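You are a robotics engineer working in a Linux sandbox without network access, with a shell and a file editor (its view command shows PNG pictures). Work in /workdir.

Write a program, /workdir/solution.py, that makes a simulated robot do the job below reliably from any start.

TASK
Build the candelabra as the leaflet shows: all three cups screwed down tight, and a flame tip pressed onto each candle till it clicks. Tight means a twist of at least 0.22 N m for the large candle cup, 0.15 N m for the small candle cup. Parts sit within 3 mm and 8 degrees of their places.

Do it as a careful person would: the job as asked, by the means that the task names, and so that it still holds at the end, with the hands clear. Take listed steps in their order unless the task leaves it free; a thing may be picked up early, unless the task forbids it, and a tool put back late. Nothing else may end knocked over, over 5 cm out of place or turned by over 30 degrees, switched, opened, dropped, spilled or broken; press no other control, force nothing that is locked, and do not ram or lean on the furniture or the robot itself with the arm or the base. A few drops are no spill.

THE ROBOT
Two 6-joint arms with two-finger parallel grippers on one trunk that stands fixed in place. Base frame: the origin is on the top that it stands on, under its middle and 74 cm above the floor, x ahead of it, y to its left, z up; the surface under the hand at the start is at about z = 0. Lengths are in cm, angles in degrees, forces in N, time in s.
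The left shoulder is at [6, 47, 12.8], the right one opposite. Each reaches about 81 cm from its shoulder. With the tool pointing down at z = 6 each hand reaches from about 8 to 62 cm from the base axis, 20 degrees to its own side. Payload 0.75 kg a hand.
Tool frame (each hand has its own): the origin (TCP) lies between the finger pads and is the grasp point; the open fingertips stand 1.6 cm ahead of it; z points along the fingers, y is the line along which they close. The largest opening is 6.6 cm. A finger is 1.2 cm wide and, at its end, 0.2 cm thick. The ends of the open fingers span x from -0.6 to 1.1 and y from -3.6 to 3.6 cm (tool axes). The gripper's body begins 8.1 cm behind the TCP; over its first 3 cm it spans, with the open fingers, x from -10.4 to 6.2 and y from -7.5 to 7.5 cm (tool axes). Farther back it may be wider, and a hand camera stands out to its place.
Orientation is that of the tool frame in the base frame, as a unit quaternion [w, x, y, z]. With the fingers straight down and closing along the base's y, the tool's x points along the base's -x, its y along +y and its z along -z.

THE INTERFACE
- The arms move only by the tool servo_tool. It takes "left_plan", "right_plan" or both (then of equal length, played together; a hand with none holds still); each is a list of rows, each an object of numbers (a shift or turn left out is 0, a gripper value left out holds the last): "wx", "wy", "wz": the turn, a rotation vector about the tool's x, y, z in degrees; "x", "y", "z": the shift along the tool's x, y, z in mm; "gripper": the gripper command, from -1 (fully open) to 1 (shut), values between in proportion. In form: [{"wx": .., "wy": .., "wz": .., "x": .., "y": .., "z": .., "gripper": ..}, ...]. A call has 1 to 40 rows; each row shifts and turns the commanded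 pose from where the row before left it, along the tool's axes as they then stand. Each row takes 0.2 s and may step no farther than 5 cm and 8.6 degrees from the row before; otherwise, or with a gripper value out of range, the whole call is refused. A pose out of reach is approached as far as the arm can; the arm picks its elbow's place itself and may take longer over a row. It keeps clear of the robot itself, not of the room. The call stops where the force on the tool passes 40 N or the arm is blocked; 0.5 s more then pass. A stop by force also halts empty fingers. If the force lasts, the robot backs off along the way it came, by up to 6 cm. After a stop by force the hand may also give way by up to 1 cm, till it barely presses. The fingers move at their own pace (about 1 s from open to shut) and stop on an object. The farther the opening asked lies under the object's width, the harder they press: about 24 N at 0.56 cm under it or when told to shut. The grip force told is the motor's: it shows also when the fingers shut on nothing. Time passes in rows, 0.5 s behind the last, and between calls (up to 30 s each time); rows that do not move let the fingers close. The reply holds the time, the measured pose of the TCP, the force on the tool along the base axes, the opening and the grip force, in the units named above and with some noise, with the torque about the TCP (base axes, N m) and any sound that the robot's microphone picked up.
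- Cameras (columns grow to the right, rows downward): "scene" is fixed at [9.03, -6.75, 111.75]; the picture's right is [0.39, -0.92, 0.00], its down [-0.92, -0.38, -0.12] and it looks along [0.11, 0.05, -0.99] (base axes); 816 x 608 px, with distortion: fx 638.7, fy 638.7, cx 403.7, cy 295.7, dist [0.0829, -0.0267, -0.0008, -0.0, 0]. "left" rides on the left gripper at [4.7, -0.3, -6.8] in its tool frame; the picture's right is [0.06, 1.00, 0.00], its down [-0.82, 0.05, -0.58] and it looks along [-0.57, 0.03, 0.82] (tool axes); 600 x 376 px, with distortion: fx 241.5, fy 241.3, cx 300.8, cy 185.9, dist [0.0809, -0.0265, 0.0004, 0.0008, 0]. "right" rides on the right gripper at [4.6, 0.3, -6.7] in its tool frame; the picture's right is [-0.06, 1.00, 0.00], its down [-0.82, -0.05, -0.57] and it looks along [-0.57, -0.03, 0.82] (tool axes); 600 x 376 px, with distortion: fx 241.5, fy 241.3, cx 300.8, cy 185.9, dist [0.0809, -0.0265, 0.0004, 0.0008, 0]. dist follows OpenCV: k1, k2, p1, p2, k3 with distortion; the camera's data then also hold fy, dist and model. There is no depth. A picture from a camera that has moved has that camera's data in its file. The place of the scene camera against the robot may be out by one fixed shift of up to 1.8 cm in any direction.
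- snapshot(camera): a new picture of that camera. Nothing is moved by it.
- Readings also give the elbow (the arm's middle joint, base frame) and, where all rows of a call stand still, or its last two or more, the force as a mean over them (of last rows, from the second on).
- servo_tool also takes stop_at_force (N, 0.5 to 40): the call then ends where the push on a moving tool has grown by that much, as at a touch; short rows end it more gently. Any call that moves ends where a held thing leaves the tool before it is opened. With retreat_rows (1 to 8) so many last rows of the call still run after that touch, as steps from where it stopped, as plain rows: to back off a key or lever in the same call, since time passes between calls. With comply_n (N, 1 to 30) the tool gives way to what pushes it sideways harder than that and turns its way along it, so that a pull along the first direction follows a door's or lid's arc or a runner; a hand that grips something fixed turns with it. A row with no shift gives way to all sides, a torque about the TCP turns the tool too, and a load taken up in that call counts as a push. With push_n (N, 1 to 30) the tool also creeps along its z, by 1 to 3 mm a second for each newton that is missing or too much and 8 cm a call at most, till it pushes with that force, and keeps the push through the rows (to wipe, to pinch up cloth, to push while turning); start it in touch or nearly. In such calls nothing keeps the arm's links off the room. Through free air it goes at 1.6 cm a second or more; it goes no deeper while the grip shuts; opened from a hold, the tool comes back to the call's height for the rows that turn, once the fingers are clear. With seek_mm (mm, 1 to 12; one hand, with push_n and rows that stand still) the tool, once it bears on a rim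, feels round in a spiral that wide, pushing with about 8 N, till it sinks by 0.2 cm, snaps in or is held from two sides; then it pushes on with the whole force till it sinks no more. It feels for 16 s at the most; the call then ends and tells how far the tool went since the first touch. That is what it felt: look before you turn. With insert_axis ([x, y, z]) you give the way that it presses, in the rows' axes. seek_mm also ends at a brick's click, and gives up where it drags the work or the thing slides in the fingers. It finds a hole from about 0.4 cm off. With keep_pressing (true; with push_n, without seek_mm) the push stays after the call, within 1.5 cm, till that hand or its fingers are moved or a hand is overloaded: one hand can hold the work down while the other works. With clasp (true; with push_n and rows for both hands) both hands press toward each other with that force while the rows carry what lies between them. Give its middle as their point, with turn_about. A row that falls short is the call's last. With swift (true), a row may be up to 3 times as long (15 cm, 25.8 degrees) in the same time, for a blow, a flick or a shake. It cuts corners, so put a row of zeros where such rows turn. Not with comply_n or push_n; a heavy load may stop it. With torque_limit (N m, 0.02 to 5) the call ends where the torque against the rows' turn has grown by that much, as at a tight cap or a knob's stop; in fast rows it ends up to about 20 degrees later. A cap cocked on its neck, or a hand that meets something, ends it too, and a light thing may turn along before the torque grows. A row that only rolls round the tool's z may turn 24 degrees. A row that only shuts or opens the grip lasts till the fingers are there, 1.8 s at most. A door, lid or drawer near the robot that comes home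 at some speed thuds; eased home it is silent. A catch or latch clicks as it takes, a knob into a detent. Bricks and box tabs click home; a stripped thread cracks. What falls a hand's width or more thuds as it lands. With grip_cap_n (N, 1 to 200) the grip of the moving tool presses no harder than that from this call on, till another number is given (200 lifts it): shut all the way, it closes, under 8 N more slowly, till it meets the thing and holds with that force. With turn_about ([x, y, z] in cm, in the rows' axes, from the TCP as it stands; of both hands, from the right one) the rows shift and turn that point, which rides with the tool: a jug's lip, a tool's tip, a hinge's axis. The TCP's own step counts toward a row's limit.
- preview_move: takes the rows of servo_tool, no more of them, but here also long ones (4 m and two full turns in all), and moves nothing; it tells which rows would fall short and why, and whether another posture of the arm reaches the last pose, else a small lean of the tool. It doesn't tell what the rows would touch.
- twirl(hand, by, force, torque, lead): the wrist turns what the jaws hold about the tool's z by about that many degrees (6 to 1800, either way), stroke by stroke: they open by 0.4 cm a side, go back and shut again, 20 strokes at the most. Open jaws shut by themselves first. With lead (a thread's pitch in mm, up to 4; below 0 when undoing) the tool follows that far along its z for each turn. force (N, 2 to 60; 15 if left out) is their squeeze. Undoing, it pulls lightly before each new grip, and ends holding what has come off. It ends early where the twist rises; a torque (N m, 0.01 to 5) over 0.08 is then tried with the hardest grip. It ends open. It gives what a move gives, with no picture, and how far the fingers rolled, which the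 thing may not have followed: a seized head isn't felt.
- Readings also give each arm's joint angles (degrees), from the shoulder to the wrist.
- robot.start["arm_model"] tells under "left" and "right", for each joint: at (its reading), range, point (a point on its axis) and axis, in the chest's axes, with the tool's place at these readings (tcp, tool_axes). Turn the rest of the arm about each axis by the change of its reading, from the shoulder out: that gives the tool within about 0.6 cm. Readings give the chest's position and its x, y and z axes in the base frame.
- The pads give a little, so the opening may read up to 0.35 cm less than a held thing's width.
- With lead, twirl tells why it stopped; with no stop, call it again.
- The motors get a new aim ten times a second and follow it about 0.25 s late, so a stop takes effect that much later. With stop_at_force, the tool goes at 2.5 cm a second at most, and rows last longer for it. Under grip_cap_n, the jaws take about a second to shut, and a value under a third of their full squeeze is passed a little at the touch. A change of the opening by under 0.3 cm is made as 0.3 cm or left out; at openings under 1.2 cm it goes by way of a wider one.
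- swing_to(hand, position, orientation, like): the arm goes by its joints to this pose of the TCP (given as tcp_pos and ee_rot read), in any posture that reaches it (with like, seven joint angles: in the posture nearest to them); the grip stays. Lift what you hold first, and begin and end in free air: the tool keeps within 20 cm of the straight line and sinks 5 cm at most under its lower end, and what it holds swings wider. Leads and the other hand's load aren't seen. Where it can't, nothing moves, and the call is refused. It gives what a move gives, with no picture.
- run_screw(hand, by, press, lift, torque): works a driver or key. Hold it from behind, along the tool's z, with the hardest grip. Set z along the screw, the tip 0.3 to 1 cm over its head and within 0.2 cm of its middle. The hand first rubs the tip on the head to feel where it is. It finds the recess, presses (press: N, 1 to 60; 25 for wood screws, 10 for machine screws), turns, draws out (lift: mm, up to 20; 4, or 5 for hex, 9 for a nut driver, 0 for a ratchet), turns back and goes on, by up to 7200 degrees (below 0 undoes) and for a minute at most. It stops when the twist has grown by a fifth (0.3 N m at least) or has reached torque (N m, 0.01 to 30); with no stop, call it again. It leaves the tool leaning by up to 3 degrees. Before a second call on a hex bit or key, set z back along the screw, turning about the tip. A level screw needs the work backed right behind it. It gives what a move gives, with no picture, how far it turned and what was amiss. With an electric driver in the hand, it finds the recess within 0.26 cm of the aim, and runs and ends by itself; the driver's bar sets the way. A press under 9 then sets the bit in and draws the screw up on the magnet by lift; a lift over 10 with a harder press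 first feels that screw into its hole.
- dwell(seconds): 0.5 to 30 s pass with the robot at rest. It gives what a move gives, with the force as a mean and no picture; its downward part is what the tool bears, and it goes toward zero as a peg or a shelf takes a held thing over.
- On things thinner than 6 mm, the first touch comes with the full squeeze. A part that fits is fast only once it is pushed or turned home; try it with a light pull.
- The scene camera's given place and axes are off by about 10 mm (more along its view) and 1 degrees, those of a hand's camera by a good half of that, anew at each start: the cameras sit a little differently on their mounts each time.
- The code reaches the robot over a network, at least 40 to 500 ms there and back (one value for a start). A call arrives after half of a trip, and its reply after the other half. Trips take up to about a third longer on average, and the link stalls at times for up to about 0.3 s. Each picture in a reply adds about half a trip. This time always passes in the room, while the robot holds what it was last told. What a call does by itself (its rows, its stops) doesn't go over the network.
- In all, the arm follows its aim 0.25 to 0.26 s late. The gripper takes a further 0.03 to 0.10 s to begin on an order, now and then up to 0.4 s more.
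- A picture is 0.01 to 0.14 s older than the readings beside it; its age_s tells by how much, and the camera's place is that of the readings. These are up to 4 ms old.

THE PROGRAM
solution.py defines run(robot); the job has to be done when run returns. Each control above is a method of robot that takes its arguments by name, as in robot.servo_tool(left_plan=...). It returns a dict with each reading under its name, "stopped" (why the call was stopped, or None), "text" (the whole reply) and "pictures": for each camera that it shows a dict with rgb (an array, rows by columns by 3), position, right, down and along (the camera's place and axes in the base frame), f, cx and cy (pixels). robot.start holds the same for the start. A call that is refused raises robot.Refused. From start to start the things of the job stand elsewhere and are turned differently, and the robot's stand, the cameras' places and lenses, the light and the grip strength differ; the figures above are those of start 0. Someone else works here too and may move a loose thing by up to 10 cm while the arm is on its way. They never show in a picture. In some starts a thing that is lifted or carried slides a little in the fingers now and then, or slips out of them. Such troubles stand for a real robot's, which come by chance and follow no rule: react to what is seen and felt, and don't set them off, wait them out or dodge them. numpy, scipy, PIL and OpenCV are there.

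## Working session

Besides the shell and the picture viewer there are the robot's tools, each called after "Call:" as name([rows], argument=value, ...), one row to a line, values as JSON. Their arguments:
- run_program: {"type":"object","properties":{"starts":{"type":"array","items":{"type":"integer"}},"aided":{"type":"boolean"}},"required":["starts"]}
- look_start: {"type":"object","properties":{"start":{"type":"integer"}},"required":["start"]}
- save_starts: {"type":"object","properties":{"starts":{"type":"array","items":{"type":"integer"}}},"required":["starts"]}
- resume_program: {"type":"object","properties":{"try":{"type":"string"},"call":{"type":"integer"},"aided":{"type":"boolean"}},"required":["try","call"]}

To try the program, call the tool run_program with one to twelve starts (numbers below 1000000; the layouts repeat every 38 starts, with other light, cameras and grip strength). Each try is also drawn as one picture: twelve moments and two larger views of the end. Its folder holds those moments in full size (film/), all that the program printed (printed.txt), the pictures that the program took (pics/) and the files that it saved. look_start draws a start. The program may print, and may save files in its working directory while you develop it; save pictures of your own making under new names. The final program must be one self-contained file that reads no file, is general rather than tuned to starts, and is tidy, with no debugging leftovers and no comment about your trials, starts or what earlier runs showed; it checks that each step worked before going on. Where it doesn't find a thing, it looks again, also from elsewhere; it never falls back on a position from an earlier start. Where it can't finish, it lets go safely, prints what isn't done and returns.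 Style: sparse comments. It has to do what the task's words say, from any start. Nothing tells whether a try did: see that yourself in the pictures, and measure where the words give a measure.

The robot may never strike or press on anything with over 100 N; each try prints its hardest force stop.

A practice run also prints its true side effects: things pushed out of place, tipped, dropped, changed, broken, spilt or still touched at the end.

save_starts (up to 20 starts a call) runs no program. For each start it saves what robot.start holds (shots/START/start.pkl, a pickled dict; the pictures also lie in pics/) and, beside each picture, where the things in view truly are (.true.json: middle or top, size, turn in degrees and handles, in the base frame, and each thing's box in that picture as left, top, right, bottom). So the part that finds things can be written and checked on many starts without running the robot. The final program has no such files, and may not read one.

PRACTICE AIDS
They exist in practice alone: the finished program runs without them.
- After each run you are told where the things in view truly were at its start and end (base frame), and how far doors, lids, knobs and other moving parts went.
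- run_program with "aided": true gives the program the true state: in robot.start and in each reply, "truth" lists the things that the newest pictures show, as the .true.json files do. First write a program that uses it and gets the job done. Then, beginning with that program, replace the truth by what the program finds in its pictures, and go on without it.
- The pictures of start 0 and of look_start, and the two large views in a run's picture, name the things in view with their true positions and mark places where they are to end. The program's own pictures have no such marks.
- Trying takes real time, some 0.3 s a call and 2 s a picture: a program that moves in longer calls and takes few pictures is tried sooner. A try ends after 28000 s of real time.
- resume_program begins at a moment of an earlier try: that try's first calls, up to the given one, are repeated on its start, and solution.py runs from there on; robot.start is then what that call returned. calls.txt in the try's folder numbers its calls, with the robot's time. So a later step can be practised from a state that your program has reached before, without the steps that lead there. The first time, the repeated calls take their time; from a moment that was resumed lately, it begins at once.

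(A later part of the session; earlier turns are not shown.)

```bash
cd /workdir && cat src/l_build.py
```

```text
# ---------------------------------------------------------------- building

# Per step: the kind, the index in the work of the part that carries it, its place there,
# how far over that place it meets its seat, and how far it may be left to slide by itself.
Step = collections.namedtuple('Step', 'kind host place lead fall', defaults=[0])
ROD, PITCH = 19.7, 0.125
STEPS = [Step(kind, 0, shift(z * Z), ROD - z, fall) for kind, z, fall in
         (('vase', 3, 5), ('bead', 7.8, 4), ('hub', 9.8, 3), ('upper column', 12.55, 0), ('large pan', 18.15, 0),
          ('large cup', 18.53, 0))]
STEPS += [Step('arm', 3, turn(Z * a) @ shift((SOCKET, 0, 0.3)), 2.45) for a in (0, 180)]
STEPS += [Step(kind, host, shift((STUD, 0, z)), 6.63 - z) for kind, z in (('small pan', 5.21), ('small cup', 5.59))
          for host in (7, 8)]
STEPS += [Step('candle', host, shift(1.62 * Z), 1.78, 0.3) for host in (11, 12, 6)]
STEPS += [Step('flame', host, shift(6.15 * Z), 0.57) for host in (13, 14, 15)]
BRACED = ('large cup', 'small pan', 'small cup', 'flame')
TORQUES = {'large cup': 0.22, 'small cup': 0.15}
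PLAY = {'arm': (0.04, 1, 1.5), 'candle': ((0.1, 0.1, 0.03), 1, 0)}


class Builder(Fetcher):
    def choose_site(self, foot):
        """Where the candelabra is to stand, its arms along x, so that both hands reach it and few parts are in the way."""
        options = []
        for x, y in [foot.pose[:2, 3], *corners(range(18, 29), [*range(-14, -5), *range(6, 15)])]:
            site = shift((x, y, 0)) @ turn(Z * -4 * np.sign(y))
            if cKDTree(self.fixed[:, :2]).query(footprint(site)[:, :2])[0].min() > 1:
                cost = len(self.in_the_way(site, foot)) + (abs(x - 23) / 3) ** 3 + (abs(abs(y) - 10) / 3.5) ** 3 + 0.5 * (y > 0)
                way = norm(site[:2, 3] - foot.pose[:2, 3])
                options.append((cost + 0.5 * (way > 0) + way / 30, site))
        return min(options, key=first)[1]

    def in_the_way(self, site, foot):
        tree = cKDTree(footprint(site)[:, :2])
        return [part for part in self.loose() if part is not foot and part.cloud()[:, 2].min() < 1
                and tree.query(part.cloud()[:, :2])[0].min() < 1.8]

    def prepare(self):
        """Clears the site and stands the foot on it."""
        foot = self.stock('foot')[0]
        self.site = self.choose_site(foot)
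        note('site', self.site[:3, 3], foot.pose[:3, 3], [p.kind for p in self.in_the_way(self.site, foot)])
        for part in sorted(self.in_the_way(self.site, foot), key=lambda p: -p.centre[2]):
            self.put_aside(part)
        if norm(foot.pose[:2, 3] - self.site[:2, 3]) > 1:
            self.set_down(self.fetch([foot], Seat(resting('foot', self.site[:3, 3]))))
        self.site = placed(self.site, foot.pose[:3, 3] * [1, 1, 0])
        foot.chain = [Var(level(self.site), (0.4, 0.4, 0.15), (0.5, 0.5, 2)), shift(-WAIST * Z)]
        self.work = [foot]

    def stock(self, kind):
        if not self.loose(kind):
            self.search(kind)
        if not self.loose(kind):
            raise Trouble(f'no {kind} is to be found')
        return self.loose(kind)

    def seat(self, step):
        place = self.work[step.host].pose @ step.place
        if step.kind == 'arm':
            return Seat([place], step.lead + 1, headings=SIDEWAYS)
        if step.kind == 'hub':
            return Seat([place @ turn(Z * a) for a in (-5, 0, 5, 175, 180, 185)], step.lead + 2.5, step.fall, TILTS[:4])
        return Seat([place @ spin for spin in SPINS], step.lead + 2.5, step.fall, (0,) if step.kind in TORQUES else TILTS)

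    def bring(self, step):
        """Fetches a part and starts it on its seat."""
        host = self.work[step.host]
        plan = self.fetch(self.stock(step.kind), self.seat(step))
        arm, place = plan.arm, inv(host.pose) @ plan.pose
        self.focus = plan.pose[:3, 3]
        (self.plug if step.kind == 'arm' else self.thread)(plan, host, place @ shift(step.lead * Z))
        arm.way_out = []
        self.work.append(arm.held)
        arm.held.mount(host, place, *PLAY.get(step.kind, (0.03, 0.4, 0)))
        return arm, plan.fall

    def brace(self, arm, load):
        """Holds the foot down with shut fingertips, away from the point where the other hand works."""
        foot, options = self.work[0].pose[:3, 3], []
        busy = np.vstack([pillar(*load[:2], 4, load[2], load[2] + 7), pillar(*load[:2], 10, load[2] + 7, load[2] + 18)])
        still = Space(arm, self.obstacles(self.work[0]), 0)
        moving = Space(arm, np.vstack([busy, self.other(arm).cloud()]), 0)
        for spot in foot + ring(3.9, 1.72, 1.4):
            for aside, tilt, roll in itertools.product((-35, 0, 35), (25, 35, 45), range(0, 360, 45)):
                T = placed(pointing(bearing(foot - spot) + aside, tilt, roll), spot) @ shift(-1.6 * Z)
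                cost = 0.04 * (spot - foot)[:2] @ (load - foot)[:2] + (tilt / 45) ** 2
                options += [(cost + strain(q) + 3 * (q[4] < 0), T, q) for q in arm.solutions(T)]
        best = np.inf, None, None
        for cost, T, q in sorted(options, key=first):
            if cost + 1.5 > best[0]:
                break
            above = shift(2.5 * Z) @ T
            room = min(still.gaps(T)[1], *still.gaps(above), still.forearm_gap(q), min(moving.gaps(above)) - 1,
                       moving.forearm_gap(q) - 2)
            if room > 1 and cost + 4.5 / min(room, 3) < best[0]:
                best = cost + 4.5 / min(room, 3), T, q
        _, T, q = best
        if T is None:
            raise Trouble(f'the {arm.name} hand finds no place to hold the foot down')
        arm.grip(0)
        self.go(arm, arm.posture(shift(2.5 * Z) @ T, q))
        arm.way_out = [shift(2.5 * Z) @ T]
        arm.creep(T, -Z, (1.7, 1, 0.5, 0.2, 0), 1.6 * Z)
        arm.press(-Z, 10, 15, keep_pressing=True)
        note('braced', arm, best[0], T, q)

    def sight_seat(self, arm, host, mouth):
        """Measures the held part against its seat from two sides. Returns the level direction of view."""
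        self.check_hold(arm)
        point, sights = (host.pose @ mouth)[:3, 3], []
        for T in self.viewpoints(arm, shift(2.5 * Z) @ host.pose @ mouth @ inv(arm.hold), point):
            arm.slide(T)
            sights.append(self.look(arm))
        self.check_hold(arm, sights[-1])
        self.gauge(arm, sights, point)
        return unit(sum(point - sight.pose[:3, 3] for sight in sights) * [1, 1, 0])

    def thread(self, plan, host, mouth):
        """Starts a round part on its rod, or in its cup; a flame goes right home."""
        arm, flame = plan.arm, plan.arm.held.kind == 'flame'
        self.go(arm, arm.posture(shift(2.5 * Z) @ host.pose @ mouth @ inv(arm.hold), plan.put))
        if arm.held.kind in BRACED:
            self.brace(self.other(arm), (host.pose @ mouth)[:3, 3])
        for nudge in (0, 0.2, -0.2, 0):
            target = shift(nudge * self.sight_seat(arm, host, mouth)) @ host.pose @ mouth
            goal, way, point = target @ inv(arm.hold), -target[:3, 2], arm.hold[:3, 3]
            sway = arm.sway(goal, way, point)
            arm.slide(shift(-2.5 * way) @ placed(turn(2.5 * sway) @ target, target[:3, 3]) @ inv(arm.hold))
            arm.way_out = [arm.pose]
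            depth = -arm.creep(goal, way, np.r_[2.15, 1.8, 1.5, np.arange(1.2, -0.81, -0.25)], point, 0.3, 0.4, sway)
            note('entered', arm, depth)
            if depth < (0.5 if flame else 0.3) and not self.link.clicks:
                note('reply', arm.press(way, 5, seek_mm=4))
                depth = -arm.error(goal, point)[0] @ way
                note('entered', arm, depth)
            if self.snap(arm, depth) if flame else depth >= 0.3:
                return
            self.back_out(arm)
        raise Trouble(f'the {arm.held.kind} does not go on')

    def snap(self, arm, depth):
        """Presses a flame that has started on its wick, harder and harder. True once it has clicked."""
        for force in (8, 14, 20, 26):
            if depth > 0.25 and not self.link.clicks:
                note('reply', arm.press(-Z, force, 6))
                note('entered', arm, force)
        return self.link.clicks > 0

    def plug(self, plan, hub, mouth):
        """Starts a candle arm's peg in its socket: in from the side, under the pan, with the other hand watching."""
        arm, watcher = plan.arm, self.other(plan.arm)

        def tool(out, up):
            return hub.pose @ mouth @ shift((out, 0, up)) @ inv(arm.hold)

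        def watch(unlike):
            patch = np.vstack([corners((-0.4, 0.4), (-0.4, 0.4), (0.1, 1, 2.5)), ring(2.6, 0.1, 2) - SOCKET * X])
            swept = [apply(tool(0, up) @ inv(arm.pose), arm.cloud()) for up in (0.8, -2.4)]
            self.go(watcher, self.vantage(watcher, apply(hub.pose @ mouth, patch), swept, unlike))

        def measure(*earlier):
            sights = [self.look(arm), self.look(watcher), *earlier]
            self.check_hold(arm, sights[0])
            self.gauge(arm, sights, (hub.pose @ mouth)[:3, 3])
            return twist(inv(hub.pose @ mouth) @ arm.pose @ arm.hold)

        self.go(arm, arm.posture(tool(3.5, 1.1), plan.put))
        watcher.grip(WIDEST)
        watch(apply(hub.pose @ mouth, 9 * X))
        measure()
        arm.way_out = [tool(0.3, 0.9), tool(3.5, 1.1)]
        arm.slide(tool(1.5, 1.1), pace=0.7)
        for count in range(4):
            arm.slide(tool(0.1, 1.1), 0.15, 0.5)
            earlier = [self.look(watcher)] if count else []
            if earlier:
                watch(earlier[0].pose[:3, 3])
            note('peg', measure(*earlier))
            point = arm.hold[:3, 3]
            arm.creep(tool(0, 0), -Z, (0.7, 0.6, 0.5, 0.4, 0.3, 0.15, 0, -0.2, -0.4, -0.6), point, 0.1, 0.3)
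            for _ in range(3):
                peg = measure()
                note('peg', peg)
                note('entered', arm, -peg[2])
                if peg[2] < -0.3 and norm(peg[:2]) < 0.25 and norm(peg[3:5]) < 4:
                    return
                if norm(peg[:2]) > 0.4 or norm(peg[3:]) > 6:
                    break
                point = arm.hold[:3, 3]
                arm.feel(tool(0, 0), point)
                arm.creep(tool(0, 0), -Z, arm.error(tool(0, 0), point)[0] @ -Z - np.array([0.15, 0.3, 0.5]), point, 9, 0.1)
            arm.creep(shift(0.9 * Z) @ arm.pose, Z, (0.7, 0.5, 0.25, 0, 0), point)
        raise Trouble('the peg does not go into its socket')

    def back_out(self, arm):
        while arm.way_out:
            arm.slide(arm.way_out.pop(0), pace=0.7)

    def take_again(self, step, part):
        """Grips a part that is on its seat but not yet home."""
        seat = self.seat(step)
        plan = cheapest(self.choosers(part), part.pose, Seat([part.pose], 0, 0, seat.tilts, seat.headings))
        if plan is None:
            raise Trouble(f'neither hand can take the {part.kind} where it sits')
        self.take(plan, part)
        if step.kind in BRACED:
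            self.brace(self.other(plan.arm), part.pose[:3, 3])
        return plan.arm, step.fall and 1

    def height(self, arm, step):
        """How far the held part is over its place."""
        return (inv(self.work[step.host].pose @ step.place) @ arm.pose @ arm.hold)[2, 3]

    def slide_home(self, arm, step, fall):
        place = self.work[step.host].pose @ step.place
        place = placed(aligned(arm.pose @ arm.hold, place[:3, 2]), place[:3, 3]) if step.kind != 'arm' else place
        for lean in (1, 1.5, 2, 2, 2.5, 2.5):
            if self.height(arm, step) < fall + 0.2:
                return
            heights = np.r_[np.arange(self.height(arm, step) - 0.6, fall + 0.5, -0.6), fall + 0.25, fall + 0.05]
            if self.lower(arm, place, heights, 99, 0.6 if step.host else 1.0, 0.3) > fall + 0.2:
                note('stuck', self.height(arm, step), arm.link.readings[arm.name + '_force'])
                arm.rock(apply(arm.hold, Z), lean)
            note('down', self.height(arm, step))

    def regrip(self, arm, axis):
        """Lets go of the cup, turns the wrist back, and grips again on the cup's axis."""
        arm.grip(gape(arm.held.kind, 1.4))
        arm.roll(-150 - arm.joints[5], 20)
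        goal = placed(aligned(arm.pose, -Z), axis)
        for _ in range(5):
            gap, angle = arm.error(goal, Z)
            if norm(gap[:2]) < 0.08 and abs(gap[2]) < 0.2:
                break
            arm.push(0.7 * gap, 0.4 * angle)
        note('regrip', 10 * gap, angle)
        arm.grip(0)
        if not arm.holds(arm.held):
            raise Trouble(f'the fingers missed the {arm.held.kind}')

    def tighten(self, arm, needed):
        """Turns on by little steps. True once the wrist's torque is well over what is needed, or stays over it."""
        torques = [0]
        while len(torques) < 30 and arm.joints[5] < 168:
            arm.roll(2, 3)
            torques.append(arm.torque)
            note('fine', arm, needed)
            if min(torques[-2:]) > needed + 0.14 or sum(torque > needed + 0.06 for torque in torques) >= 12:
                arm.roll(-2, 3)
                return True
        return False

    def screw(self, arm, step):
        """Turns the held cup down, stroke by stroke, until it takes its torque beyond the wrist's own friction."""
        idle, turned = [], 0
        for _ in range(10):
            start = arm.joints[5]
            if start < 120 and arm.roll(150 - start, 12 if turned < 950 else 6, 0.25, torque_limit=0.1):
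                idle.append(arm.torque)
            elif start < 120 and self.tighten(arm, TORQUES[step.kind] + np.median(idle or [0.15])):
                arm.held.fast = True
                return
            turned += arm.joints[5] - start
            note('stroke', turned, idle)
            height = GRIPS[step.kind].point[2] + 0.8 + max(0, 0.45 - turned * PITCH / 360)
            self.regrip(arm, apply(self.work[step.host].pose @ step.place, height * Z))
        raise Trouble(f'the {step.kind} does not get tight')

    def inspect(self, arm, step, part, unlike=None):
        """How far over its place a part shows, or None if it does not show there."""
        link = part.chain[-1]
        link.T = link.prior = nominal = placed(link.prior, step.place[:3, 3])
        patch = apply(part.pose, CLOUDS[part.kind].clip(None, [99, 99, 2.5 + 4 * (part.kind == 'arm')])[::7])
        if self.space(arm).room(arm.joints) > 2:
            arm.grip(WIDEST)
        self.go(arm, self.vantage(arm, part.centre + 1.3 * (patch - part.centre), unlike=unlike))
        arm.grip(WIDEST)
        sight, best = self.look(arm), (0, nominal)
        with spreads([link], np.array([1, 1, 10, 2, 2, 1])):
            for height in np.arange(0, step.lead, 0.5):
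                link.T = link.prior = nominal @ shift(height * Z)
                best = max(best, (self.gauge(arm, [sight], part.centre, part).get(part, 0), link.T), key=first)
                if best[0] > 0.55:
                    break
        score, link.T = best
        link.prior, error = nominal, twist(inv(nominal) @ link.T)
        note('confirm', part, score, error)
        return error[2] if score > 0.4 else None

    def is_home(self, arm, step, part):
        """Looks whether a part sits in its place, and looks again from another side if it seems not to."""
        if step.kind in ('hub', *TORQUES):
            self.overlook(arm)
        heights = []
        for count in range(2):
            height = self.inspect(arm, step, part, arm.last_sight.pose[:3, 3] if count else None)
            if height is not None and height < 0.22:
                return part.fast or step.kind not in TORQUES
            if height is not None:
                heights.append(part.chain[-1].T)
        if not heights:
            self.work.remove(part)
            self.parts.remove(part)
            raise Trouble(f'the {part.kind} is not on its seat')
        part.chain[-1].T = part.chain[-1].prior = heights[-1]
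        return False

    def fit(self, number):
        """Does one step of the leaflet, or what is left of it."""
        step, arm = STEPS[number - 1], self.arms[int(self.site[1, 3] < 0)]
        self.link.clicks = 0
        if len(self.work) == number:
            arm, fall = self.bring(step)
        elif step.kind == 'flame' or self.is_home(arm, step, self.work[number]):
            return
        else:
            arm, fall = self.take_again(step, self.work[number])
        if step.kind in TORQUES:
            self.screw(arm, step)
        elif step.kind != 'flame':
            self.slide_home(arm, step, fall)
        self.release(arm)
        self.back_out(self.other(arm))
        self.rest(self.other(arm))
        if step.kind != 'flame' and not self.is_home(arm, step, self.work[number]):
            raise Trouble(f'the {step.kind} sits too high')

    def let_go(self):
        """Empties the hands without dropping anything, and draws them back."""
        for arm in sorted(self.arms, key=lambda arm: not arm.held):
            arm.forget_aim()
            if arm.held in self.work:
                self.release(arm)
            elif arm.held and arm.opening < max(0.3, GRIPS[arm.held.kind].width - 0.9):
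                self.parts.remove(arm.held)
                arm.held = None
            elif not arm.held and arm.way_out and arm.opening > 0.3:
                arm.grip(min(arm.opening + 1.5, WIDEST))
            self.back_out(arm)
        for arm in self.arms:
            if arm.held:
                self.rest(self.other(arm))
                self.put_aside(arm.held, arm)

    def attempt(self, action, *arguments):
        for count in range(10):
            try:
                if count:
                    self.let_go()
                    self.search()
                return action(*arguments)
            except Trouble as trouble:
                print(f'Trouble: {trouble}.')
                note('trouble', self, trouble)
        raise Trouble('it went wrong too often')


def run(robot):
    builder, done = Builder(robot), 0
    try:
        builder.survey()
        note('checkpoint', builder, 'survey')
        builder.attempt(builder.prepare)
        for number in range(1, len(STEPS) + 1):
            note('checkpoint', builder, 'step')
            builder.attempt(builder.fit, number)
            done = number
    except Trouble as trouble:
        print(f'Giving up: {trouble}. Not fitted: {", ".join(step.kind for step in STEPS[done:])}.')
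        with contextlib.suppress(Trouble):
            builder.let_go()
    for arm in builder.arms:
        with contextlib.suppress(Trouble):
            builder.rest(arm)
    if done == len(STEPS):
        print('The candelabra is built.')
```

```bash
cd /workdir && cat src/g_find.py
```

```text
# ---------------------------------------------------------------- finding the parts

CLOSE = (14, 11, 8, 6, 4, 3, 2, 1.5, 1.5)
RACK = 2.1
RACKED = {'large pan': 2.03, 'small pan': 2.03, 'flame': 2.2}
COMPASS = ring(1, 0, np.pi / 8)[:, :2]
# Per kind: points that show dark, and plain ones to compare them with.
MARKS = {'hub': (corners((-SOCKET, SOCKET), [0], [2.8]), corners([0], (-SOCKET, SOCKET), [2.8])),
         'candle': (corners([0], [0], [6.55]), ring(0.7, 5.9, 0.6))}
CENTRES = {kind: (cloud.min(0) + cloud.max(0)) / 2 for kind, cloud in CLOUDS.items()}
SKINS = {kind: thinned(np.vstack([apply(T, shape.cloud) for shape, T in shapes if shape.tone == BRASS]), 0.6)
         for kind, shapes in SHAPES.items() if kind not in ('foot', 'candle')}


class Part:
    def __init__(self, kind, pose):
        self.kind, self.fast = kind, False
        self.lay(pose, False)

    def lay(self, pose, steady=True):
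        """The part lies loose. If it is known how it rests, it can only shift and spin."""
        middle = CENTRES[self.kind]
        low = apply(pose, CLOUDS[self.kind])[:, 2].min()
        upright = abs(pose[2, 2]) > 0.9999 and self.kind != 'arm'
        rise, lean = (0.03 if low < 0.01 or self.kind in RACKED else 0.15, 0.2) if upright else (0.06, 1) if steady else (0.4, 20)
        spin = 20 * (self.kind == 'hub' or not upright)
        self.chain = [Var(shift(apply(pose, middle)), (1.5, 1.5, rise), (lean, lean, spin)), placed(pose, 0), shift(-middle)]

    def mount(self, host, offset, play, lean, spin):
        self.chain = host.chain + [Var(offset, play, (lean, lean, spin))]

    def ground(self):
        """Sets a part that is nearly on the table, or on its rack, right down on it."""
        pose = self.pose
        if abs(pose[2, 2]) > 0.997 and self.kind != 'arm':
            pose = aligned(pose, Z * np.sign(pose[2, 2]))
        low = apply(pose, CLOUDS[self.kind])[:, 2].min()
        floor = 0 if low < 0.6 else RACKED.get(self.kind, low) if abs(low - RACK) < 0.5 else low
        self.lay(shift((floor - low) * Z) @ pose, False)

    @property
    def pose(self):
        return resolve(self.chain)[0]

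    @property
    def centre(self):
        return apply(self.pose, CENTRES[self.kind])

    def cloud(self):
        return apply(self.pose, CLOUDS[self.kind])

    def body(self, margin=None):
        return Body(SHAPES[self.kind], self.chain, margin)


class Spot:
    """A patch of a picture that may be a part."""

    def __init__(self, sight, pixels, height, clipped):
        self.sight, self.pixels, self.clipped = sight, pixels, clipped
        self.middle = (pixels.min(0) + pixels.max(0)) / 2
        self.place = sight.on_plane(self.middle, height)
        ray = self.place - sight.pose[:3, 3]
        self.far, self.steep = norm(ray), -unit(ray)[2]
        self.scale = ray @ sight.pose[:3, 2] / sight.focal[0]
        self.area = len(pixels) * self.scale ** 3 * sight.focal[0] / self.far
        self.worth = self.steep / self.far * (0.3 if clipped else 1) * min(self.area, 6) ** 0.5

    def usable(self):
        return self.steep > 0.45 and self.far < 55 and -6 < self.place[0] < 70 and -66 < self.place[1] < 56


def table_colour(sights):
    samples, grid = [], corners(range(6, 50, 2), range(-50, 42, 2), [0])
    for sight in sights:
        seen = grid[sight.sees(grid)]
        samples += list(sample(sight.smooth, sight.project(seen)[None])[0]) if len(seen) else []
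    return np.median(np.log(np.array(samples) + 4), 0)


def tints(sight):
    """How much brighter, redder and bluer than the table each pixel is."""
    red, green, blue = np.moveaxis(np.log(sight.smooth + 4) - sight.arm.table, 2, 0)
    return green, red - green, blue - green


def covered(sight, bodies, grow):
    mask, camera = np.zeros(sight.rgb.shape[:2], np.uint8), sight.pose
    for body in bodies:
        T = body.pose
        for shape, offset in body.shapes:
            points = apply(T @ offset, shape.cloud)
            points = points[unit(points - camera[:3, 3]) @ camera[:3, 2] > 0.3]
            if len(points) > 2:
                cv2.fillConvexPoly(mask, cv2.convexHull(sight.project(points, camera).round().astype(np.int32)), 1)
    return cv2.dilate(mask, np.ones((2 * grow + 1,) * 2, np.uint8)) > 0


def taken_up(sight, known, grow=2):
    """The pixels that the robot or a known part fills."""
    return covered(sight, [body for body in sight.bodies if body.margin is not None] + [part.body() for part in known], grow)


def patches(mask, bridge=1):
    labels = ndimage.label(cv2.dilate(mask.astype(np.uint8), np.ones((bridge, bridge))), np.ones((3, 3)))[0] * mask
    return [np.argwhere(labels[box] == k + 1)[:, ::-1] + [box[1].start, box[0].start]
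            for k, box in enumerate(ndimage.find_objects(labels))]


def brass_mask(sight):
    bright, red, blue = tints(sight)
    yellow = (bright > -1.5) & (red < 0.12 - 0.45 * blue)
    glint = (bright - cv2.morphologyEx(bright, cv2.MORPH_OPEN, np.ones((17, 17))) > 0.15) & (bright > 0.1)
    fringe = (yellow & (blue < -0.16) & (bright > -0.2)) | (glint & (red < -0.06))
    mask = ndimage.binary_dilation(yellow & (blue < -0.27), iterations=6, mask=fringe)
    return ndimage.binary_fill_holes(cv2.morphologyEx(mask.astype(np.uint8), cv2.MORPH_CLOSE, np.ones((3, 3))))


def brass_votes(sight, known):
    """1 on brass, -1 on other things and 0 on what is known or in the way."""
    blocked = taken_up(sight, known)
    blocked[[0, -1]] = blocked[:, [0, -1]] = True
    return np.where(blocked, 0, 2.0 * ndimage.binary_dilation(brass_mask(sight)) - 1).astype(np.float32)


def brass_spots(sight, known=()):
    blocked = taken_up(sight, known)
    mask = brass_mask(sight) & ~blocked
    blocked[[0, -1]] = blocked[:, [0, -1]] = True
    sight.astray = ndimage.distance_transform_edt(~(mask | blocked)).astype(np.float32)
    beside = ndimage.binary_dilation(blocked)
    spots = [Spot(sight, P, 2.0, beside[P[:, 1], P[:, 0]].any()) for P in patches(mask, 3) if len(P) > 25]
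    return [spot for spot in spots if spot.usable() and 0.9 < spot.area < 160]


def wick_spots(sight, known=()):
    """Small black dots on ivory, as the pin on a candle's top."""
    bright, _, blue = tints(sight)
    around = cv2.morphologyEx(bright, cv2.MORPH_CLOSE, np.ones((15, 15)))
    blocked = taken_up(sight, known, 1)
    spots = []
    for P in patches((around - bright > 0.45) & ~blocked):
        if 3 < len(P) < 250:
            spot = Spot(sight, P, 6.5, False)
            if spot.usable() and 0.12 < spot.area < 0.7 and (around - bright)[P[:, 1], P[:, 0]].max() > 0.8:
                rim = sight.project(ring(0.75, -0.4, 0.3) + spot.place)[None]
                if np.percentile(sample(blue, rim), 30) > -0.02 and np.percentile(sample(bright, rim), 20) > -0.45:
                    spots.append(spot)
    return spots


def pale_spots(sight, known):
    """Pale strips, as the upper side of a lying candle, each with its heading."""
    bright, red, blue = tints(sight)
    spots = []
    for P in patches(ndimage.binary_opening((blue - red > 0.17) & (bright > -0.6) & ~taken_up(sight, known))):
        if len(P) > 25 and (spot := Spot(sight, P, 1.5, False)).usable() and 3 < spot.area < 22:
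            points = sight.on_plane(P, 1.5)
            axes = np.linalg.eigh(np.cov(points.T))[1]
            _, width, length = np.ptp(points @ axes, axis=0)
            spot.heading = bearing(axes[:, 2])
            spots += [spot] * bool(4.5 < length < 9 and width < 3.5)
    return spots


def grouped(spots, radius):
    """Spots from different sights that lie on one thing, the best first."""
    groups = []
    for spot in sorted(spots, key=lambda s: -s.worth):
        home = next((g for g in groups if norm(g[0].place - spot.place) < radius), None)
        if home is None:
            groups.append([spot])
        elif all(other.sight is not spot.sight for other in home):
            home.append(spot)
    return groups


def attitudes(kind, fallen):
    if kind == 'arm':
        return [turn(Z * a) @ turn(Y * pitch) @ turn(X * roll) for a in range(0, 360, 30)
                for pitch in (-30, 0, 30) for roll in range(0, 360, 45)]
    return [turn(Z * a) @ turn(X * lean) for a in range(0, 360, 20) for lean in (20, 90, 160)] if fallen else [np.eye(4)]


def mismatch(kind, poses, spots):
    """How far, in cm, a part at each pose is off the brass, and the spots are off the part."""
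    points = np.einsum('nij,mj->nmi', poses[:, :3, :3], SKINS[kind]) + poses[:, None, :3, 3]
    misses = []
    for spot in spots:
        pixels = spot.sight.project(points)
        slip = (spot.middle - (pixels.min(1) + pixels.max(1)) / 2).clip(-2.5, 2.5) * (not spot.clipped)
        pixels += slip[:, None]
        short = ((spot.pixels @ COMPASS.T).max(0) - (pixels @ COMPASS.T).max(1)) * spot.scale
        astray = sample(spot.sight.astray, pixels).mean(1) * spot.scale
        extent = abs(short.clip(0 if spot.clipped else -0.7, 0.7)).mean(1)
        misses.append(np.minimum(extent * (0.4 if kind == 'arm' else 1) + 3 * astray, 0.9) + 0.3 * astray
                      + 0.1 * norm(slip, axis=1) * spot.scale)
    return np.mean(misses, 0)


def guesses(kind, spots, fallen):
    """The poses of a part that best match the spots, each after its mismatch."""
    poses = np.array(attitudes(kind, fallen) * 2)
    points = np.einsum('nij,mj->nmi', poses[:, :3, :3], SKINS[kind])
    middle = (points.min(1) + points.max(1)) / 2
    floor = np.repeat([0, 1.0 if kind == 'arm' else RACK], len(poses) // 2)
    height = floor + middle[:, 2] - points[..., 2].min(1)
    eye, ray = spots[0].sight.pose[:3, 3], spots[0].sight.rays(spots[0].middle)
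    poses[:, :3, 3] = eye + ray * ((height - eye[2]) / ray[2])[:, None] - middle
    dice, free = np.random.default_rng(0), kind == 'arm' or fallen
    poses = poses[mismatch(kind, poses, spots).argsort()[:24 if free else 3]]
    for spread in (0.8, 0.7, 0.6, 0.5, 0.4, 0.3, 0.25, 0.2, 0.15) if free else (0.4, 0.2):
        jitter = dice.normal(size=(23, 6)) * spread * [1, 1, free, 17 * free, 17 * free, 17 * free]
        nudges = np.array([np.eye(4)] + [motion(v) for v in jitter])
        pivots = np.array([shift(apply(T, CENTRES[kind])) for T in poses])[:, None]
        tries = pivots @ nudges @ np.linalg.inv(pivots) @ poses[:, None]
        misses = mismatch(kind, tries.reshape(-1, 4, 4), spots).reshape(len(poses), -1)
        poses = tries[np.arange(len(poses)), misses.argmin(1)]
    return list(zip(misses.min(1), poses))


def settle(part, sights, reaches=(7, 5, 4, 3, 2, 1.5, 1.5), others=()):
    """Fits one part in some sights and tells how well it matches."""
    if not sights:
        return 0
    body = part.body()
    views = [sight.showing([body] + [other.body(0) for other in others]) for sight in sights]
    if part.kind == 'hub':
        part.chain[-1] = part.chain[-1] @ turn(Z * socket_bearing(part.pose, sights))
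    score = Fit(views, reaches).score()
    if part.kind not in MARKS:
        return score
    shown = marked(part.kind, part.pose, views)
    if shown is None and not marked(part.kind, flipped(part.kind, part.pose), views):
        return score
    return score * (1.1 if shown else 0.3)


def facing(kind, pose, sights):
    mark = apply(pose, MARKS[kind][0][0])
    return [sight for sight in sights if unit(sight.pose[:3, 3] - mark) @ pose[:3, 2] > 0.35 * (kind == 'hub')]


def marked(kind, pose, sights):
    """Whether a part's dark marks show where this pose has them; None if no sight can tell."""
    if kind == 'hub':
        pose = pose @ turn(Z * socket_bearing(pose, sights))
    marks, plain = (apply(pose, points) for points in MARKS[kind])
    contrasts = []
    for sight in facing(kind, pose, sights):
        if sight.sees(marks).all():
            light, dark = (np.log(sample(sight.smooth, sight.project(P)[None])[..., 1] + 4) for P in (plain, marks))
            contrasts.append(np.median(light) - dark.mean())
    return max(contrasts) > (0.4 if kind == 'hub' else 0.2) if contrasts else None


def socket_bearing(pose, sights):
    angles = np.array(sorted(range(-88, 90, 4), key=abs))
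    holes = np.array([apply(pose @ turn(Z * a), corners((-SOCKET, SOCKET), (-0.2, 0.2), [2.75])) for a in angles])
    light = [np.log(sample(s.smooth, s.project(holes)) + 4).sum((1, 2)) for s in facing('hub', pose, sights)]
    return angles[np.sum(light, 0).argmin()]


def flipped(kind, T):
    return T @ shift(CENTRES[kind]) @ turn(X * 180) @ shift(-CENTRES[kind])


def hunches(sights, kinds, known, fallen):
    """Rough poses of parts that could be the unexplained things in the sights, each after its mismatch and kind."""
    if 'candle' in kinds:
        for group in grouped([spot for sight in sights for spot in wick_spots(sight, known)], 1.5):
            yield 0, 'candle', shift(group[0].place * [1, 1, 0])
        for spot, *_ in grouped([spot for sight in sights for spot in pale_spots(sight, known)] if fallen else [], 2):
            for lean in (90, -90):
                yield 0, 'candle', shift(spot.place - 0.5 * Z) @ turn(Z * spot.heading) @ turn(Y * lean) @ shift(-3.1 * Z)
    kinds = sorted(set(kinds) & set(SKINS))
    for group in grouped([spot for sight in sights for spot in brass_spots(sight, known)] if kinds else [], 3.2):
        options = []
        for kind in kinds:
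            poses = sorted(guesses(kind, group[:4], False), key=first)[:3]
            if fallen and kind != 'arm':
                poses += sorted(guesses(kind, group[:4], True), key=first)[:2]
                poses += [(miss, flipped(kind, T)) for miss, T in poses if kind != 'bead']
            options.append([(miss, kind, T) for miss, T in poses])
        yield from itertools.chain(*sorted(options, key=lambda poses: min(map(first, poses)))[:5])


def candidates(sights, kinds, known, fallen):
    """The hunches as fitted parts, each after its score."""
    found, slack = [], [(sight.hand[-1], sight.hand[-1].T) for sight in sights]
    for miss, kind, T in hunches(sights, kinds, known, fallen):
        if miss < 0.8:
            part = Part(kind, T)
            score = settle(part, best_views(sights, part.centre)) - 0.25 * miss - 0.04 * (kind != 'arm' and T[2, 2] < 1)
            found += [(score, part)] * bool(-0.6 < part.cloud()[:, 2].min() < RACK + 0.8)
            for var, before in slack:
                var.T = before
    return found


def identify(sights, wanted, known, fallen):
    """Finds as many of the kinds wanted as the sights show, taking them off the list."""
    parts = []
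    for _ in range(2):
        count = len(parts)
        for score, part in sorted(candidates(sights, wanted, known + parts, fallen) if wanted else [], key=first)[::-1]:
            if score > 0.5 and part.kind in wanted and all(norm(part.centre - p.centre) > 2.2 for p in known + parts):
                wanted.remove(part.kind)
                parts.append(part)
        if len(parts) == count:
            break
    return parts


def best_views(sights, point, count=4):
    views = [s for s in sights if s.sees(point + corners((-1, 1), (-1, 1), [0])).all()]
    return sorted(views, key=lambda s: norm(s.pose[:3, 3] - point))[:count]


def finger_sight(arm, sights):
    """The open fingers against a background blended from many sights."""
    view = copy.copy(sights[0])
    view.smooth = np.percentile([sight.smooth for sight in sights], 70, axis=0).astype(np.float32)
    view.chain = [arm.mount]
    view.bodies = [Body(fingers(WIDEST, FINGERS[:1]), []), Body(fingers(WIDEST, FINGERS[1:]), [], 0.05)]
    return view


def bundle(sights, parts, extra, reaches):
    views = []
    for sight in sights:
        near = [part.body() for part in parts if norm(part.centre - sight.pose[:3, 3]) < 55]
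        views.append(sight.showing(near))
    return Fit(views + extra, reaches)
```

```bash
cd /workdir && cat src/h_bench.py src/j_skills.py
```

```text
# ---------------------------------------------------------------- the bench: what is where

# Where the left hand looks from: x, y, z, heading, tilt. The right hand mirrors it.
SURVEY = [(33, 29, 26, 105, 0), (28, 30, 26, 90, 0), (39, 34, 22, 45, 30), (44, 21, 28, 0, 0), (22, 20, 26, -45, 40),
          (30, 24, 26, -75, 0), (33, 11, 26, -90, 0), (38, 20, 26, -105, 35), (33, 42, 22, -135, 0),
          (42, 54, 22, -120, 0), (28, 21, 26, 165, 15)]
REST = (27, 45, 24, -30, 0)


def pillar(x, y, radius, low, high):
    return np.vstack([ring(radius, z, 1.5) for z in np.arange(low, high, 1.5)]) + [x, y, 0]


STAND = np.vstack([pillar(0, 0, 4.8, 0.5, 12), pillar(0, 0, 3, 12, 65)]
                  + [pillar(6, y, radius, 1, high) for y in (47, -47) for radius, high in ((11, 2), (7.5, 22))])
UNSEEN = np.vstack([corners(range(8, 48, 2), range(-22, 22, 2), [20]), corners(range(53, 70, 2), range(-40, 40, 2), [10, 18, 26])])


def station(arm, x, y, z, heading, tilt):
    return max(arm.solutions(placed(pointing(heading * arm.side, tilt), (x, y * arm.side, z))), key=lambda q: q[4])


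KIT = ['vase', 'bead', 'hub', 'upper column', 'large pan', 'large cup'] + ['arm', 'small pan', 'small cup'] * 2 \
    + ['candle', 'flame'] * 3
GRID_SHAPE = 80, 134
GRID = corners(*map(range, GRID_SHAPE), [0]) - [6, 70, 0]


def find_foot(sights, extra=()):
    large = [spot for sight in sights for spot in brass_spots(sight) if spot.area > 55 and spot.place[0] < 52]
    spots = max(grouped(large, 9), key=len, default=[])
    if len(spots) < 2:
        return None
    foot = Part('foot', shift(np.median([spot.place for spot in spots], 0) * [1, 1, 0]))
    plate = Body(SHAPES['foot'][:1], foot.chain)
    Fit([spot.sight.showing([plate]) for spot in spots] + list(extra), (35, 30, 25, 20, 15, 10, 8, 6, 4))
    return foot


def align(arms, sights):
    """Sets the joints' offsets roughly, so that the brass spots of all sights fall on each other."""
    spots = [spot for sight in sights for spot in brass_spots(sight) if not spot.clipped and spot.area < 35]
    joints = [pair for arm in arms for pair in zip(arm.offsets, AXES)]

    def places(angles):
        for (offset, axis), angle in zip(joints, angles):
            offset.T = turn(axis * angle)
        return np.array([spot.sight.on_plane(spot.middle, 2)[:2] for spot in spots])

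    def cost(angles, blur):
        P = start + np.tensordot(angles, slopes, 1)
        width = scatter[:, None] + scatter + blur ** 2
        density = apart * np.exp(-((P[:, None] - P) ** 2).sum(2) / (2 * width)) / width
        return angles @ angles / 8 - np.log(0.02 + density.sum(1)).sum()

    angles = np.zeros(len(joints))
    start = places(angles)
    slopes = np.array([places(step) - start for step in np.eye(len(joints))])
    scatter = np.array([0.5 * (spot.steep ** -2 - 1) + (spot.far / 100) ** 2 for spot in spots])
    apart = np.array([[a.sight is not b.sight for b in spots] for a in spots])
    for blur in (2.5, 1.5, 0.8, 0.3):
        angles = optimize.minimize(cost, angles, (blur,), tol=0.05).x
    places(angles)


def clutter(sights, parts):
    """How high anything but the parts may stand on each cell of the grid."""
    votes = np.zeros((2, 2, len(GRID)))
    for sight in sights:
        bright, red, blue = tints(sight)
        bare = (blue > -0.2) & (blue < 0.09) & (abs(red) < 0.15) & (bright > -0.6)
        rack = (bright < -0.3) & (bright > -1.8) & (red > 0) & (blue > -0.3) & (blue < 0.45)
        blocked = taken_up(sight, parts)
        for tally, mask, height in zip(votes, (bare, rack), (0, RACK)):
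            rays = GRID + Z * height - sight.pose[:3, 3]
            pixels = sight.project(GRID + Z * height)
            seen = np.flatnonzero(sight.inside(pixels) & (unit(rays) @ sight.pose[:3, 2] > 0.4) & (unit(rays)[:, 2] < -0.4))
            column, row = pixels[seen].round().astype(int).T
            tally[0, seen] += mask[row, column] & ~blocked[row, column]
            tally[1, seen] += ~blocked[row, column]
    (bare, looks), (rack, rack_looks) = votes.reshape(2, 2, *GRID_SHAPE)
    rack = ndimage.binary_opening(rack > 0.6 * rack_looks, np.ones((2, 2)))
    rack = ndimage.binary_closing(rack, np.ones((7, 7)))
    beneath = (cKDTree(np.vstack([p.cloud()[:, :2] for p in parts])).query(GRID[:, :2])[0] < 2).reshape(GRID_SHAPE)
    unknown = (bare <= 0.3 * looks) & ~rack & ~beneath
    bulk = ndimage.binary_closing(ndimage.binary_opening(unknown, np.ones((3, 3))), np.ones((3, 3)))
    slope = np.where((GRID[:, 0] > 46) & (abs(GRID[:, 1]) < 45), 2.5, 0.8)
    return np.maximum(slope * ndimage.distance_transform_edt(bulk).ravel(), RACK * (rack | unknown).ravel())


class Bench:
    """The two arms among the parts."""

    def __init__(self, robot):
        self.link = Link(robot)
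        self.arms = [Arm(self.link, 'left', 1), Arm(self.link, 'right', -1)]
        self.parts, self.work, self.fixed = [], [], np.vstack([STAND, UNSEEN])
        self.site, self.focus, self.failed = np.eye(4), np.zeros(3), []

    def other(self, arm):
        return self.arms[arm is self.arms[0]]

    def standing(self, *skip):
        return [part for part in self.parts if part not in skip and all(part is not arm.held for arm in self.arms)]

    def loose(self, kind=None):
        return [part for part in self.standing(*self.work) if kind in (None, part.kind)]

    def near(self, point, within, *skip):
        return [part for part in self.standing(*skip) if norm(part.cloud() - point, axis=1).min() < within]

    def obstacles(self, *skip):
        return np.vstack([self.fixed] + [part.cloud() for part in self.standing(*skip)])

    def space(self, arm, *avoid):
        return Space(arm, np.vstack([self.obstacles(), self.other(arm).cloud(), *avoid]), load=arm.load())

    def go(self, arm, q):
        space = self.space(arm)
        if not any(all(arm.travel(stop) for stop in space.route(q)) for _ in range(3)):
            raise Trouble(f'the {arm.name} arm does not follow its way')

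    def rest(self, arm):
        q, other = station(arm, *REST), self.other(arm)
        if abs(arm.joints - q).max() > 5:
            try:
                self.go(arm, q)
            except Blocked:
                self.go(other, station(other, *REST))
                self.go(arm, q)

    def look(self, arm):
        sight = arm.look()
        sight.bodies += self.other(arm).bodies()[:2]
        return sight

    def missing(self):
        return list((collections.Counter(KIT + ['foot']) - collections.Counter(p.kind for p in self.parts)).elements())

    def revise(self, sights, fallen):
        """Drops the loose parts that are not where they were, and looks for the missing ones."""
        for part in self.loose():
            views = best_views(sights, part.centre)
            if views and norm(views[0].pose[:3, 3] - part.centre) < 42:
                part.lay(part.pose, False)
                score = settle(part, views, CLOSE[2:], self.near(part.centre, 10, part))
                note('review', part.kind, score, part.centre)
                if score < 0.4:
                    self.parts.remove(part)
        if 'foot' in self.missing():
            self.parts += filter(None, [find_foot(sights)])
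        with spreads([sight.hand[-1] for sight in sights], 2.5):
            found = identify(sights, self.missing(), self.parts, fallen)
        self.parts += found
        for part in self.loose():
            part.ground()
        note('found', [(p.kind, p.centre, between(p.pose[:3, 2], Z)) for p in found], self.missing(), sights, self.parts)

    def tour(self, higher):
        sights = []
        self.rest(self.arms[1])
        for arm in self.arms:
            for view in SURVEY:
                self.go(arm, station(arm, *np.add(view, [0, 0, 1.5 * higher, 0, 0])))
                sights.append(self.look(arm))
            self.rest(arm)
        return sights

    def calibrate(self, sights):
        """Finds the foot and the parts, and with them how the arms and cameras truly stand."""
        grips, links = [], self.arms[0].calibration() + self.arms[1].calibration()
        for var in links:
            var.T = var.prior
        for arm in self.arms:
            own = [sight for sight in sights if sight.arm is arm]
            arm.table = table_colour(own)
            grips.append(finger_sight(arm, own))
            if Fit(grips[-1:], (60, 50, 40, 30, 20, 15, 10, 8, 6, 5, 4, 3, 2, 2)).score() < 0.5:
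                raise Trouble(f'the {arm.name} camera does not show its fingers')
        align(self.arms, sights)
        self.parts = list(filter(None, [find_foot(sights, grips)]))
        if not self.parts:
            raise Trouble('the foot is not to be seen')
        for reaches in ((8, 6, 5, 4, 3, 2), (8, 6, 5, 4, 3, 2), (6, 5, 4, 3, 2, 1.5)):
            note('bundle', bundle(sights, self.parts, grips, reaches))
            with spreads(links, 0):
                self.revise(sights, False)
        if len(self.missing()) > 3:
            raise Trouble('too many parts are not to be seen')
        for var in links:
            var.spread = np.zeros(6)
        for arm in self.arms:
            arm.adopt_calibration()

    def survey(self):
        for arm in self.arms:
            arm.travel(arm.joints - [0, 9, 0, 0, 0, 0])
        for count in range(3):
            try:
                sights = self.tour(count)
                self.calibrate(sights)
                break
            except Trouble as trouble:
                print(f'Trouble: {trouble}.')
        else:
            raise Trouble('the bench could not be made out')
        heights = clutter(sights, self.parts)
        tops = (GRID + Z * heights[:, None])[heights > 0]
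        racks = tops[(tops[:, 2] == RACK) & (abs(tops[:, 0] - 32) < 18) & (abs(tops[:, 1]) < 45)]
        self.fixed = np.vstack([STAND, tops] + [racks + step for step in (X / 2, Y / 2, (X + Y) / 2)])
# ---------------------------------------------------------------- looking at, taking and holding parts

VIEWS = [pointing(heading, tilt, roll) @ shift(-far * Z) for heading in range(0, 360, 20) for tilt in (0, 15, 30, 45, 60, 75)
         for roll in (0, 60, 120, -120, -60) for far in (6, 10, 15, 21)]
WAIST = 12
SLIDES = corners(np.linspace(-0.8, 0.8, 41), [0], np.linspace(-0.8, 0.8, 41)).reshape(41, 41, 3)


def level(T):
    """The link that carries the candelabra at its waist, set upright on the table."""
    return shift((*T[:2, 3], WAIST)) @ turn(Z * bearing(T[:, 0]))


class Hands(Bench):
    def vantage(self, arm, patch, avoid=(), unlike=None, margin=2.0, slant=55):
        """A posture with a clear, slanting view of some points, and with another bearing than the eye unlike."""
        point, space = patch.mean(0), self.space(arm, *avoid)
        blockers = [part.body(0) for part in self.near(point, 10)] + self.other(arm).bodies()
        options, best = [], (np.inf, None)
        for T in shift(point) @ VIEWS:
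            ray = (T @ arm.mount.T)[:3, 3] - point
            cost = ((between(ray, Z) - slant) / 15) ** 2 + norm(ray) / 4
            if unlike is not None:
                cost += 6 * np.cos(np.radians(bearing(ray) - bearing(unlike - point))) ** 2
            options += [(cost + strain(q) + 3 * (q[4] < 0) + abs(q - arm.joints).sum() / 100, T, q) for q in arm.solutions(T)]
        for cost, T, q in sorted(options, key=first):
            if cost > best[0]:
                break
            if space.room(q) > margin:
                best = min(best, (cost + 12 * (1 - arm.imagine(T, blockers).sees(patch).mean()), q), key=first)
        if best[1] is None:
            raise Trouble(f'the {arm.name} hand finds no place to look from')
        return best[1]

    def resight(self, arm, part, steady=True):
        """Looks at a part before taking it. Returns its pose as this arm will meet it."""
        sight, before, expected = self.look(arm), part.pose, part.centre
        if part in self.work:
            self.gauge(arm, [sight], expected)
            return part.pose
        part.lay(before, steady)
        with spreads(sight.hand[-1:], 2):
            score = settle(part, [sight], CLOSE, self.near(expected, 8, part))
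        note('resight', part.kind, score, sight, part)
        if score < 0.45:
            self.parts.remove(part)
            raise Trouble(f'the {part.kind} is not where it was')
        felt = resolve(sight.hand[:-1])[0] @ inv(resolve(sight.hand)[0]) @ part.pose
        part.ground()
        if norm(part.centre - expected) > 1.2:
            raise Trouble(f'the {part.kind} has moved')
        return felt

    def take(self, plan, part):
        arm = plan.arm
        self.focus = part.centre
        self.rest(self.other(arm))
        arm.grip(WIDEST)
        self.go(arm, arm.posture(part.pose @ plan.grip @ shift(-STANDOFF * Z), plan.pick))
        arm.way_out = [arm.pose]
        for distances in ((4.5, 3), (2, 1.2, 0.6, 0.2, 0, 0, 0)):
            goal = self.resight(arm, part) @ plan.grip
            arm.grip(gape(part.kind))
            left = arm.creep(goal, goal[:3, 2], distances, Z, free=0, give=0.8)
        self.failed.append(goal)
        note('reached', left, arm.error(goal))
        if left > 0.5:
            raise Trouble(f'the fingers do not get round the {part.kind}')
        arm.grip(0)
        if not arm.holds(part):
            raise Trouble(f'the fingers missed the {part.kind}')
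        arm.held, arm.hold, arm.way_out = part, shift(left * Z) @ inv(plan.grip), []
        self.failed.pop()

    def lift(self, arm):
        arm.creep(shift(4 * Z) @ arm.pose, Z, (3.7, 3.3, 2.7, 1.5, 0))
        self.check_hold(arm)

    def check_hold(self, arm, sight=None):
        """Measures how the part sits in the fingers; it may have slid, or swung about their line of closing."""
        sight, shapes, axes, fits = sight or self.look(arm), SHAPES[arm.held.kind], arm.pose[:3, :3], []
        body = Body(shapes, sight.hand + [arm.hold])
        slides = sight.showing([body]).scan(body, SLIDES @ axes.T, 4) @ axes
        trials = [(slide, 1, CLOSE[4:], 0.05 * norm(slide)) for slide in [0 * Z, *slides]]
        trials += [(0 * Z, swing, (25, 20, 16) + CLOSE, doubt) for swing, doubt in ((1, 0.04), (20, 0.06))]
        for slide, swing, reaches, doubt in trials:
            links = arm.hold_links(swing)
            links[0].T = links[0].T @ shift(slide)
            view = sight.showing([Body(shapes, sight.hand + links)])
            fits.append((Fit([view], reaches).score() - doubt, resolve(links)[0]))
            note('hold', arm, fits[-1][0], view, twist(inv(links[0].prior) @ links[0].T), swing)
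        score, arm.hold = max(fits, key=first)
        if not arm.holds(arm.held) or score < 0.3:
            raise Trouble(f'the {arm.held.kind} slipped in the fingers')

    def viewpoints(self, arm, hover, point):
        """Two tool poses near hover from which the camera sees a point past the part that it holds."""
        space, patch, options = self.space(arm), point + ring(0.7, 0, 0.8), []
        for offset in np.vstack([ring(2, 0, 1.5), ring(3.5, 0.5, 2.3), ring(5, 1, 2.6)]):
            T = shift(offset) @ hover
            view, q = arm.imagine(T), nearest(arm.solutions(T), arm.joints)
            if q is not None and abs(q - arm.joints).max() < 40 and min(space.gaps(T)) > 0.7:
                seen = view.sees(patch) & view.inside(view.project(patch), 25)
                options.append((seen.mean() - 0.03 * norm(offset) - 0.1 * strain(q), T, point - view.pose[:3, 3]))
        pairs = [(a[0] + b[0] + min(between(a[2], b[2]), 25) / 25, a[1], b[1]) for a, b in itertools.combinations(options, 2)]
        for _, A, B in sorted(pairs, key=first)[::-1]:
            if all(min(space.gaps(blend(P, Q, t))) > 0.6 for P, Q in ((hover, A), (A, B), (B, hover)) for t in (0.33, 0.67)):
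                return A, B
        return [hover]

    def gauge(self, arm, sights, point, doubtful=None):
        """Fits the work, and the part held, to some sights, as this arm meets them. Tells how well each part shows."""
        work = {part: part.body() for part in self.standing() if part in self.work}
        links, views = arm.hold_links(1) if arm.held else [], []
        footing = self.work[0].chain[0]
        footing.prior = level(footing.T)
        for sight in sights:
            hand, reach = (sight.hand, 3) if sight.arm is arm else (sights[0].hand, 99)
            held = [Body(SHAPES[arm.held.kind], hand + links, reach=reach)] if links else []
            views.append(sight.showing([*work.values(), *held]))
        with spreads([s.hand[-1] for s in sights], 3), spreads([s.hand[-1] for s in sights if s.arm is arm], 0.03):
            fit = Fit(views, CLOSE)
        note('gauge', arm, fit, views, self.work[0], point, links, work)
        if fit.score(*(work[part] for part in self.near(point, 5, doubtful) if part in work)) < 0.3:
            footing.T = level(self.site)
            raise Trouble('the candelabra is not where it was')
        if links:
            arm.hold = resolve(links)[0]
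        self.site = shift(-WAIST * Z) @ level(footing.T)
        return {part: fit.score(body) for part, body in work.items()}

    def locate(self, sights, reach):
        """Finds the candelabra anew after it may have slid by up to reach, and spun."""
        footing = self.work[0].chain[0]

        def skin(parts):
            return [thinned(apply(inv(footing.T) @ part.pose, SKINS[part.kind]), 1.0) for part in parts if part.kind in SKINS]

        def vote(points, moves, known):
            poses = np.array([shift(v) @ level(footing.T) @ turn(Z * angle) for v, angle in moves])
            cloud = np.einsum('nij,mj->nmi', poses[:, :3, :3], np.vstack(points)) + poses[:, None, :3, 3]
            worth = sum(sample(brass_votes(sight, known), sight.project(cloud)).mean(1) for sight in sights)
            footing.T = poses[(worth - [0.01 * norm(v) + 0.003 * abs(angle) for v, angle in moves]).argmax()]

        column = [ring(5.8, 0.6 - WAIST, 1), ring(3.5, 1.8 - WAIST, 1.5), *skin(self.work[:7])]
        for span, step in ((reach, 1), (0.75, 0.25)):
            vote(column, [(v, 0) for v in corners(*[np.arange(-span, span + 0.1, step)] * 2, [0])], self.loose())
        if len(self.work) > 7:
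            vote(skin(self.work[7:]), [(0 * Z, angle) for angle in range(-40, 41, 2)], self.loose() + self.work[:7])
        sights = best_views(sights, footing.T[:3, 3] - 4 * Z, 3) or sights
        self.gauge(sights[0].arm, sights, footing.T[:3, 3])
        if 3 < len(self.work) <= 7:
            footing.T = footing.T @ turn(Z * socket_bearing(self.work[3].pose, sights))
            self.gauge(sights[0].arm, sights, footing.T[:3, 3])

    def overlook(self, arm):
        """Looks at the whole candelabra."""
        hub = self.work[3].pose
        patch = np.vstack([corners((-SOCKET, SOCKET), (-0.3, 0.3), [2.9]), ring(4, -7.5, 6), corners((-8, 8), [0], [7.5])])
        self.go(arm, self.vantage(arm, apply(hub, patch), margin=3.5))
        arm.grip(WIDEST)
        self.locate([self.look(arm)], 3)

    def lower(self, arm, target, heights, free, give=0.3, leak=0.0):
        """Lowers the held part toward a pose, through these heights over it. Returns the height reached."""
        return arm.creep(target @ inv(arm.hold), -Z, heights, arm.hold[:3, 3], free, give, leak=leak)

    def release(self, arm, back=4.0):
        arm.grip(gape(arm.held.kind, 1.0))
        arm.held, arm.way_out = None, []
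        goal = arm.pose @ shift(-back * Z)
        arm.creep(goal, -goal[:3, 2], np.linspace(back, 0, 5)[1:])
```

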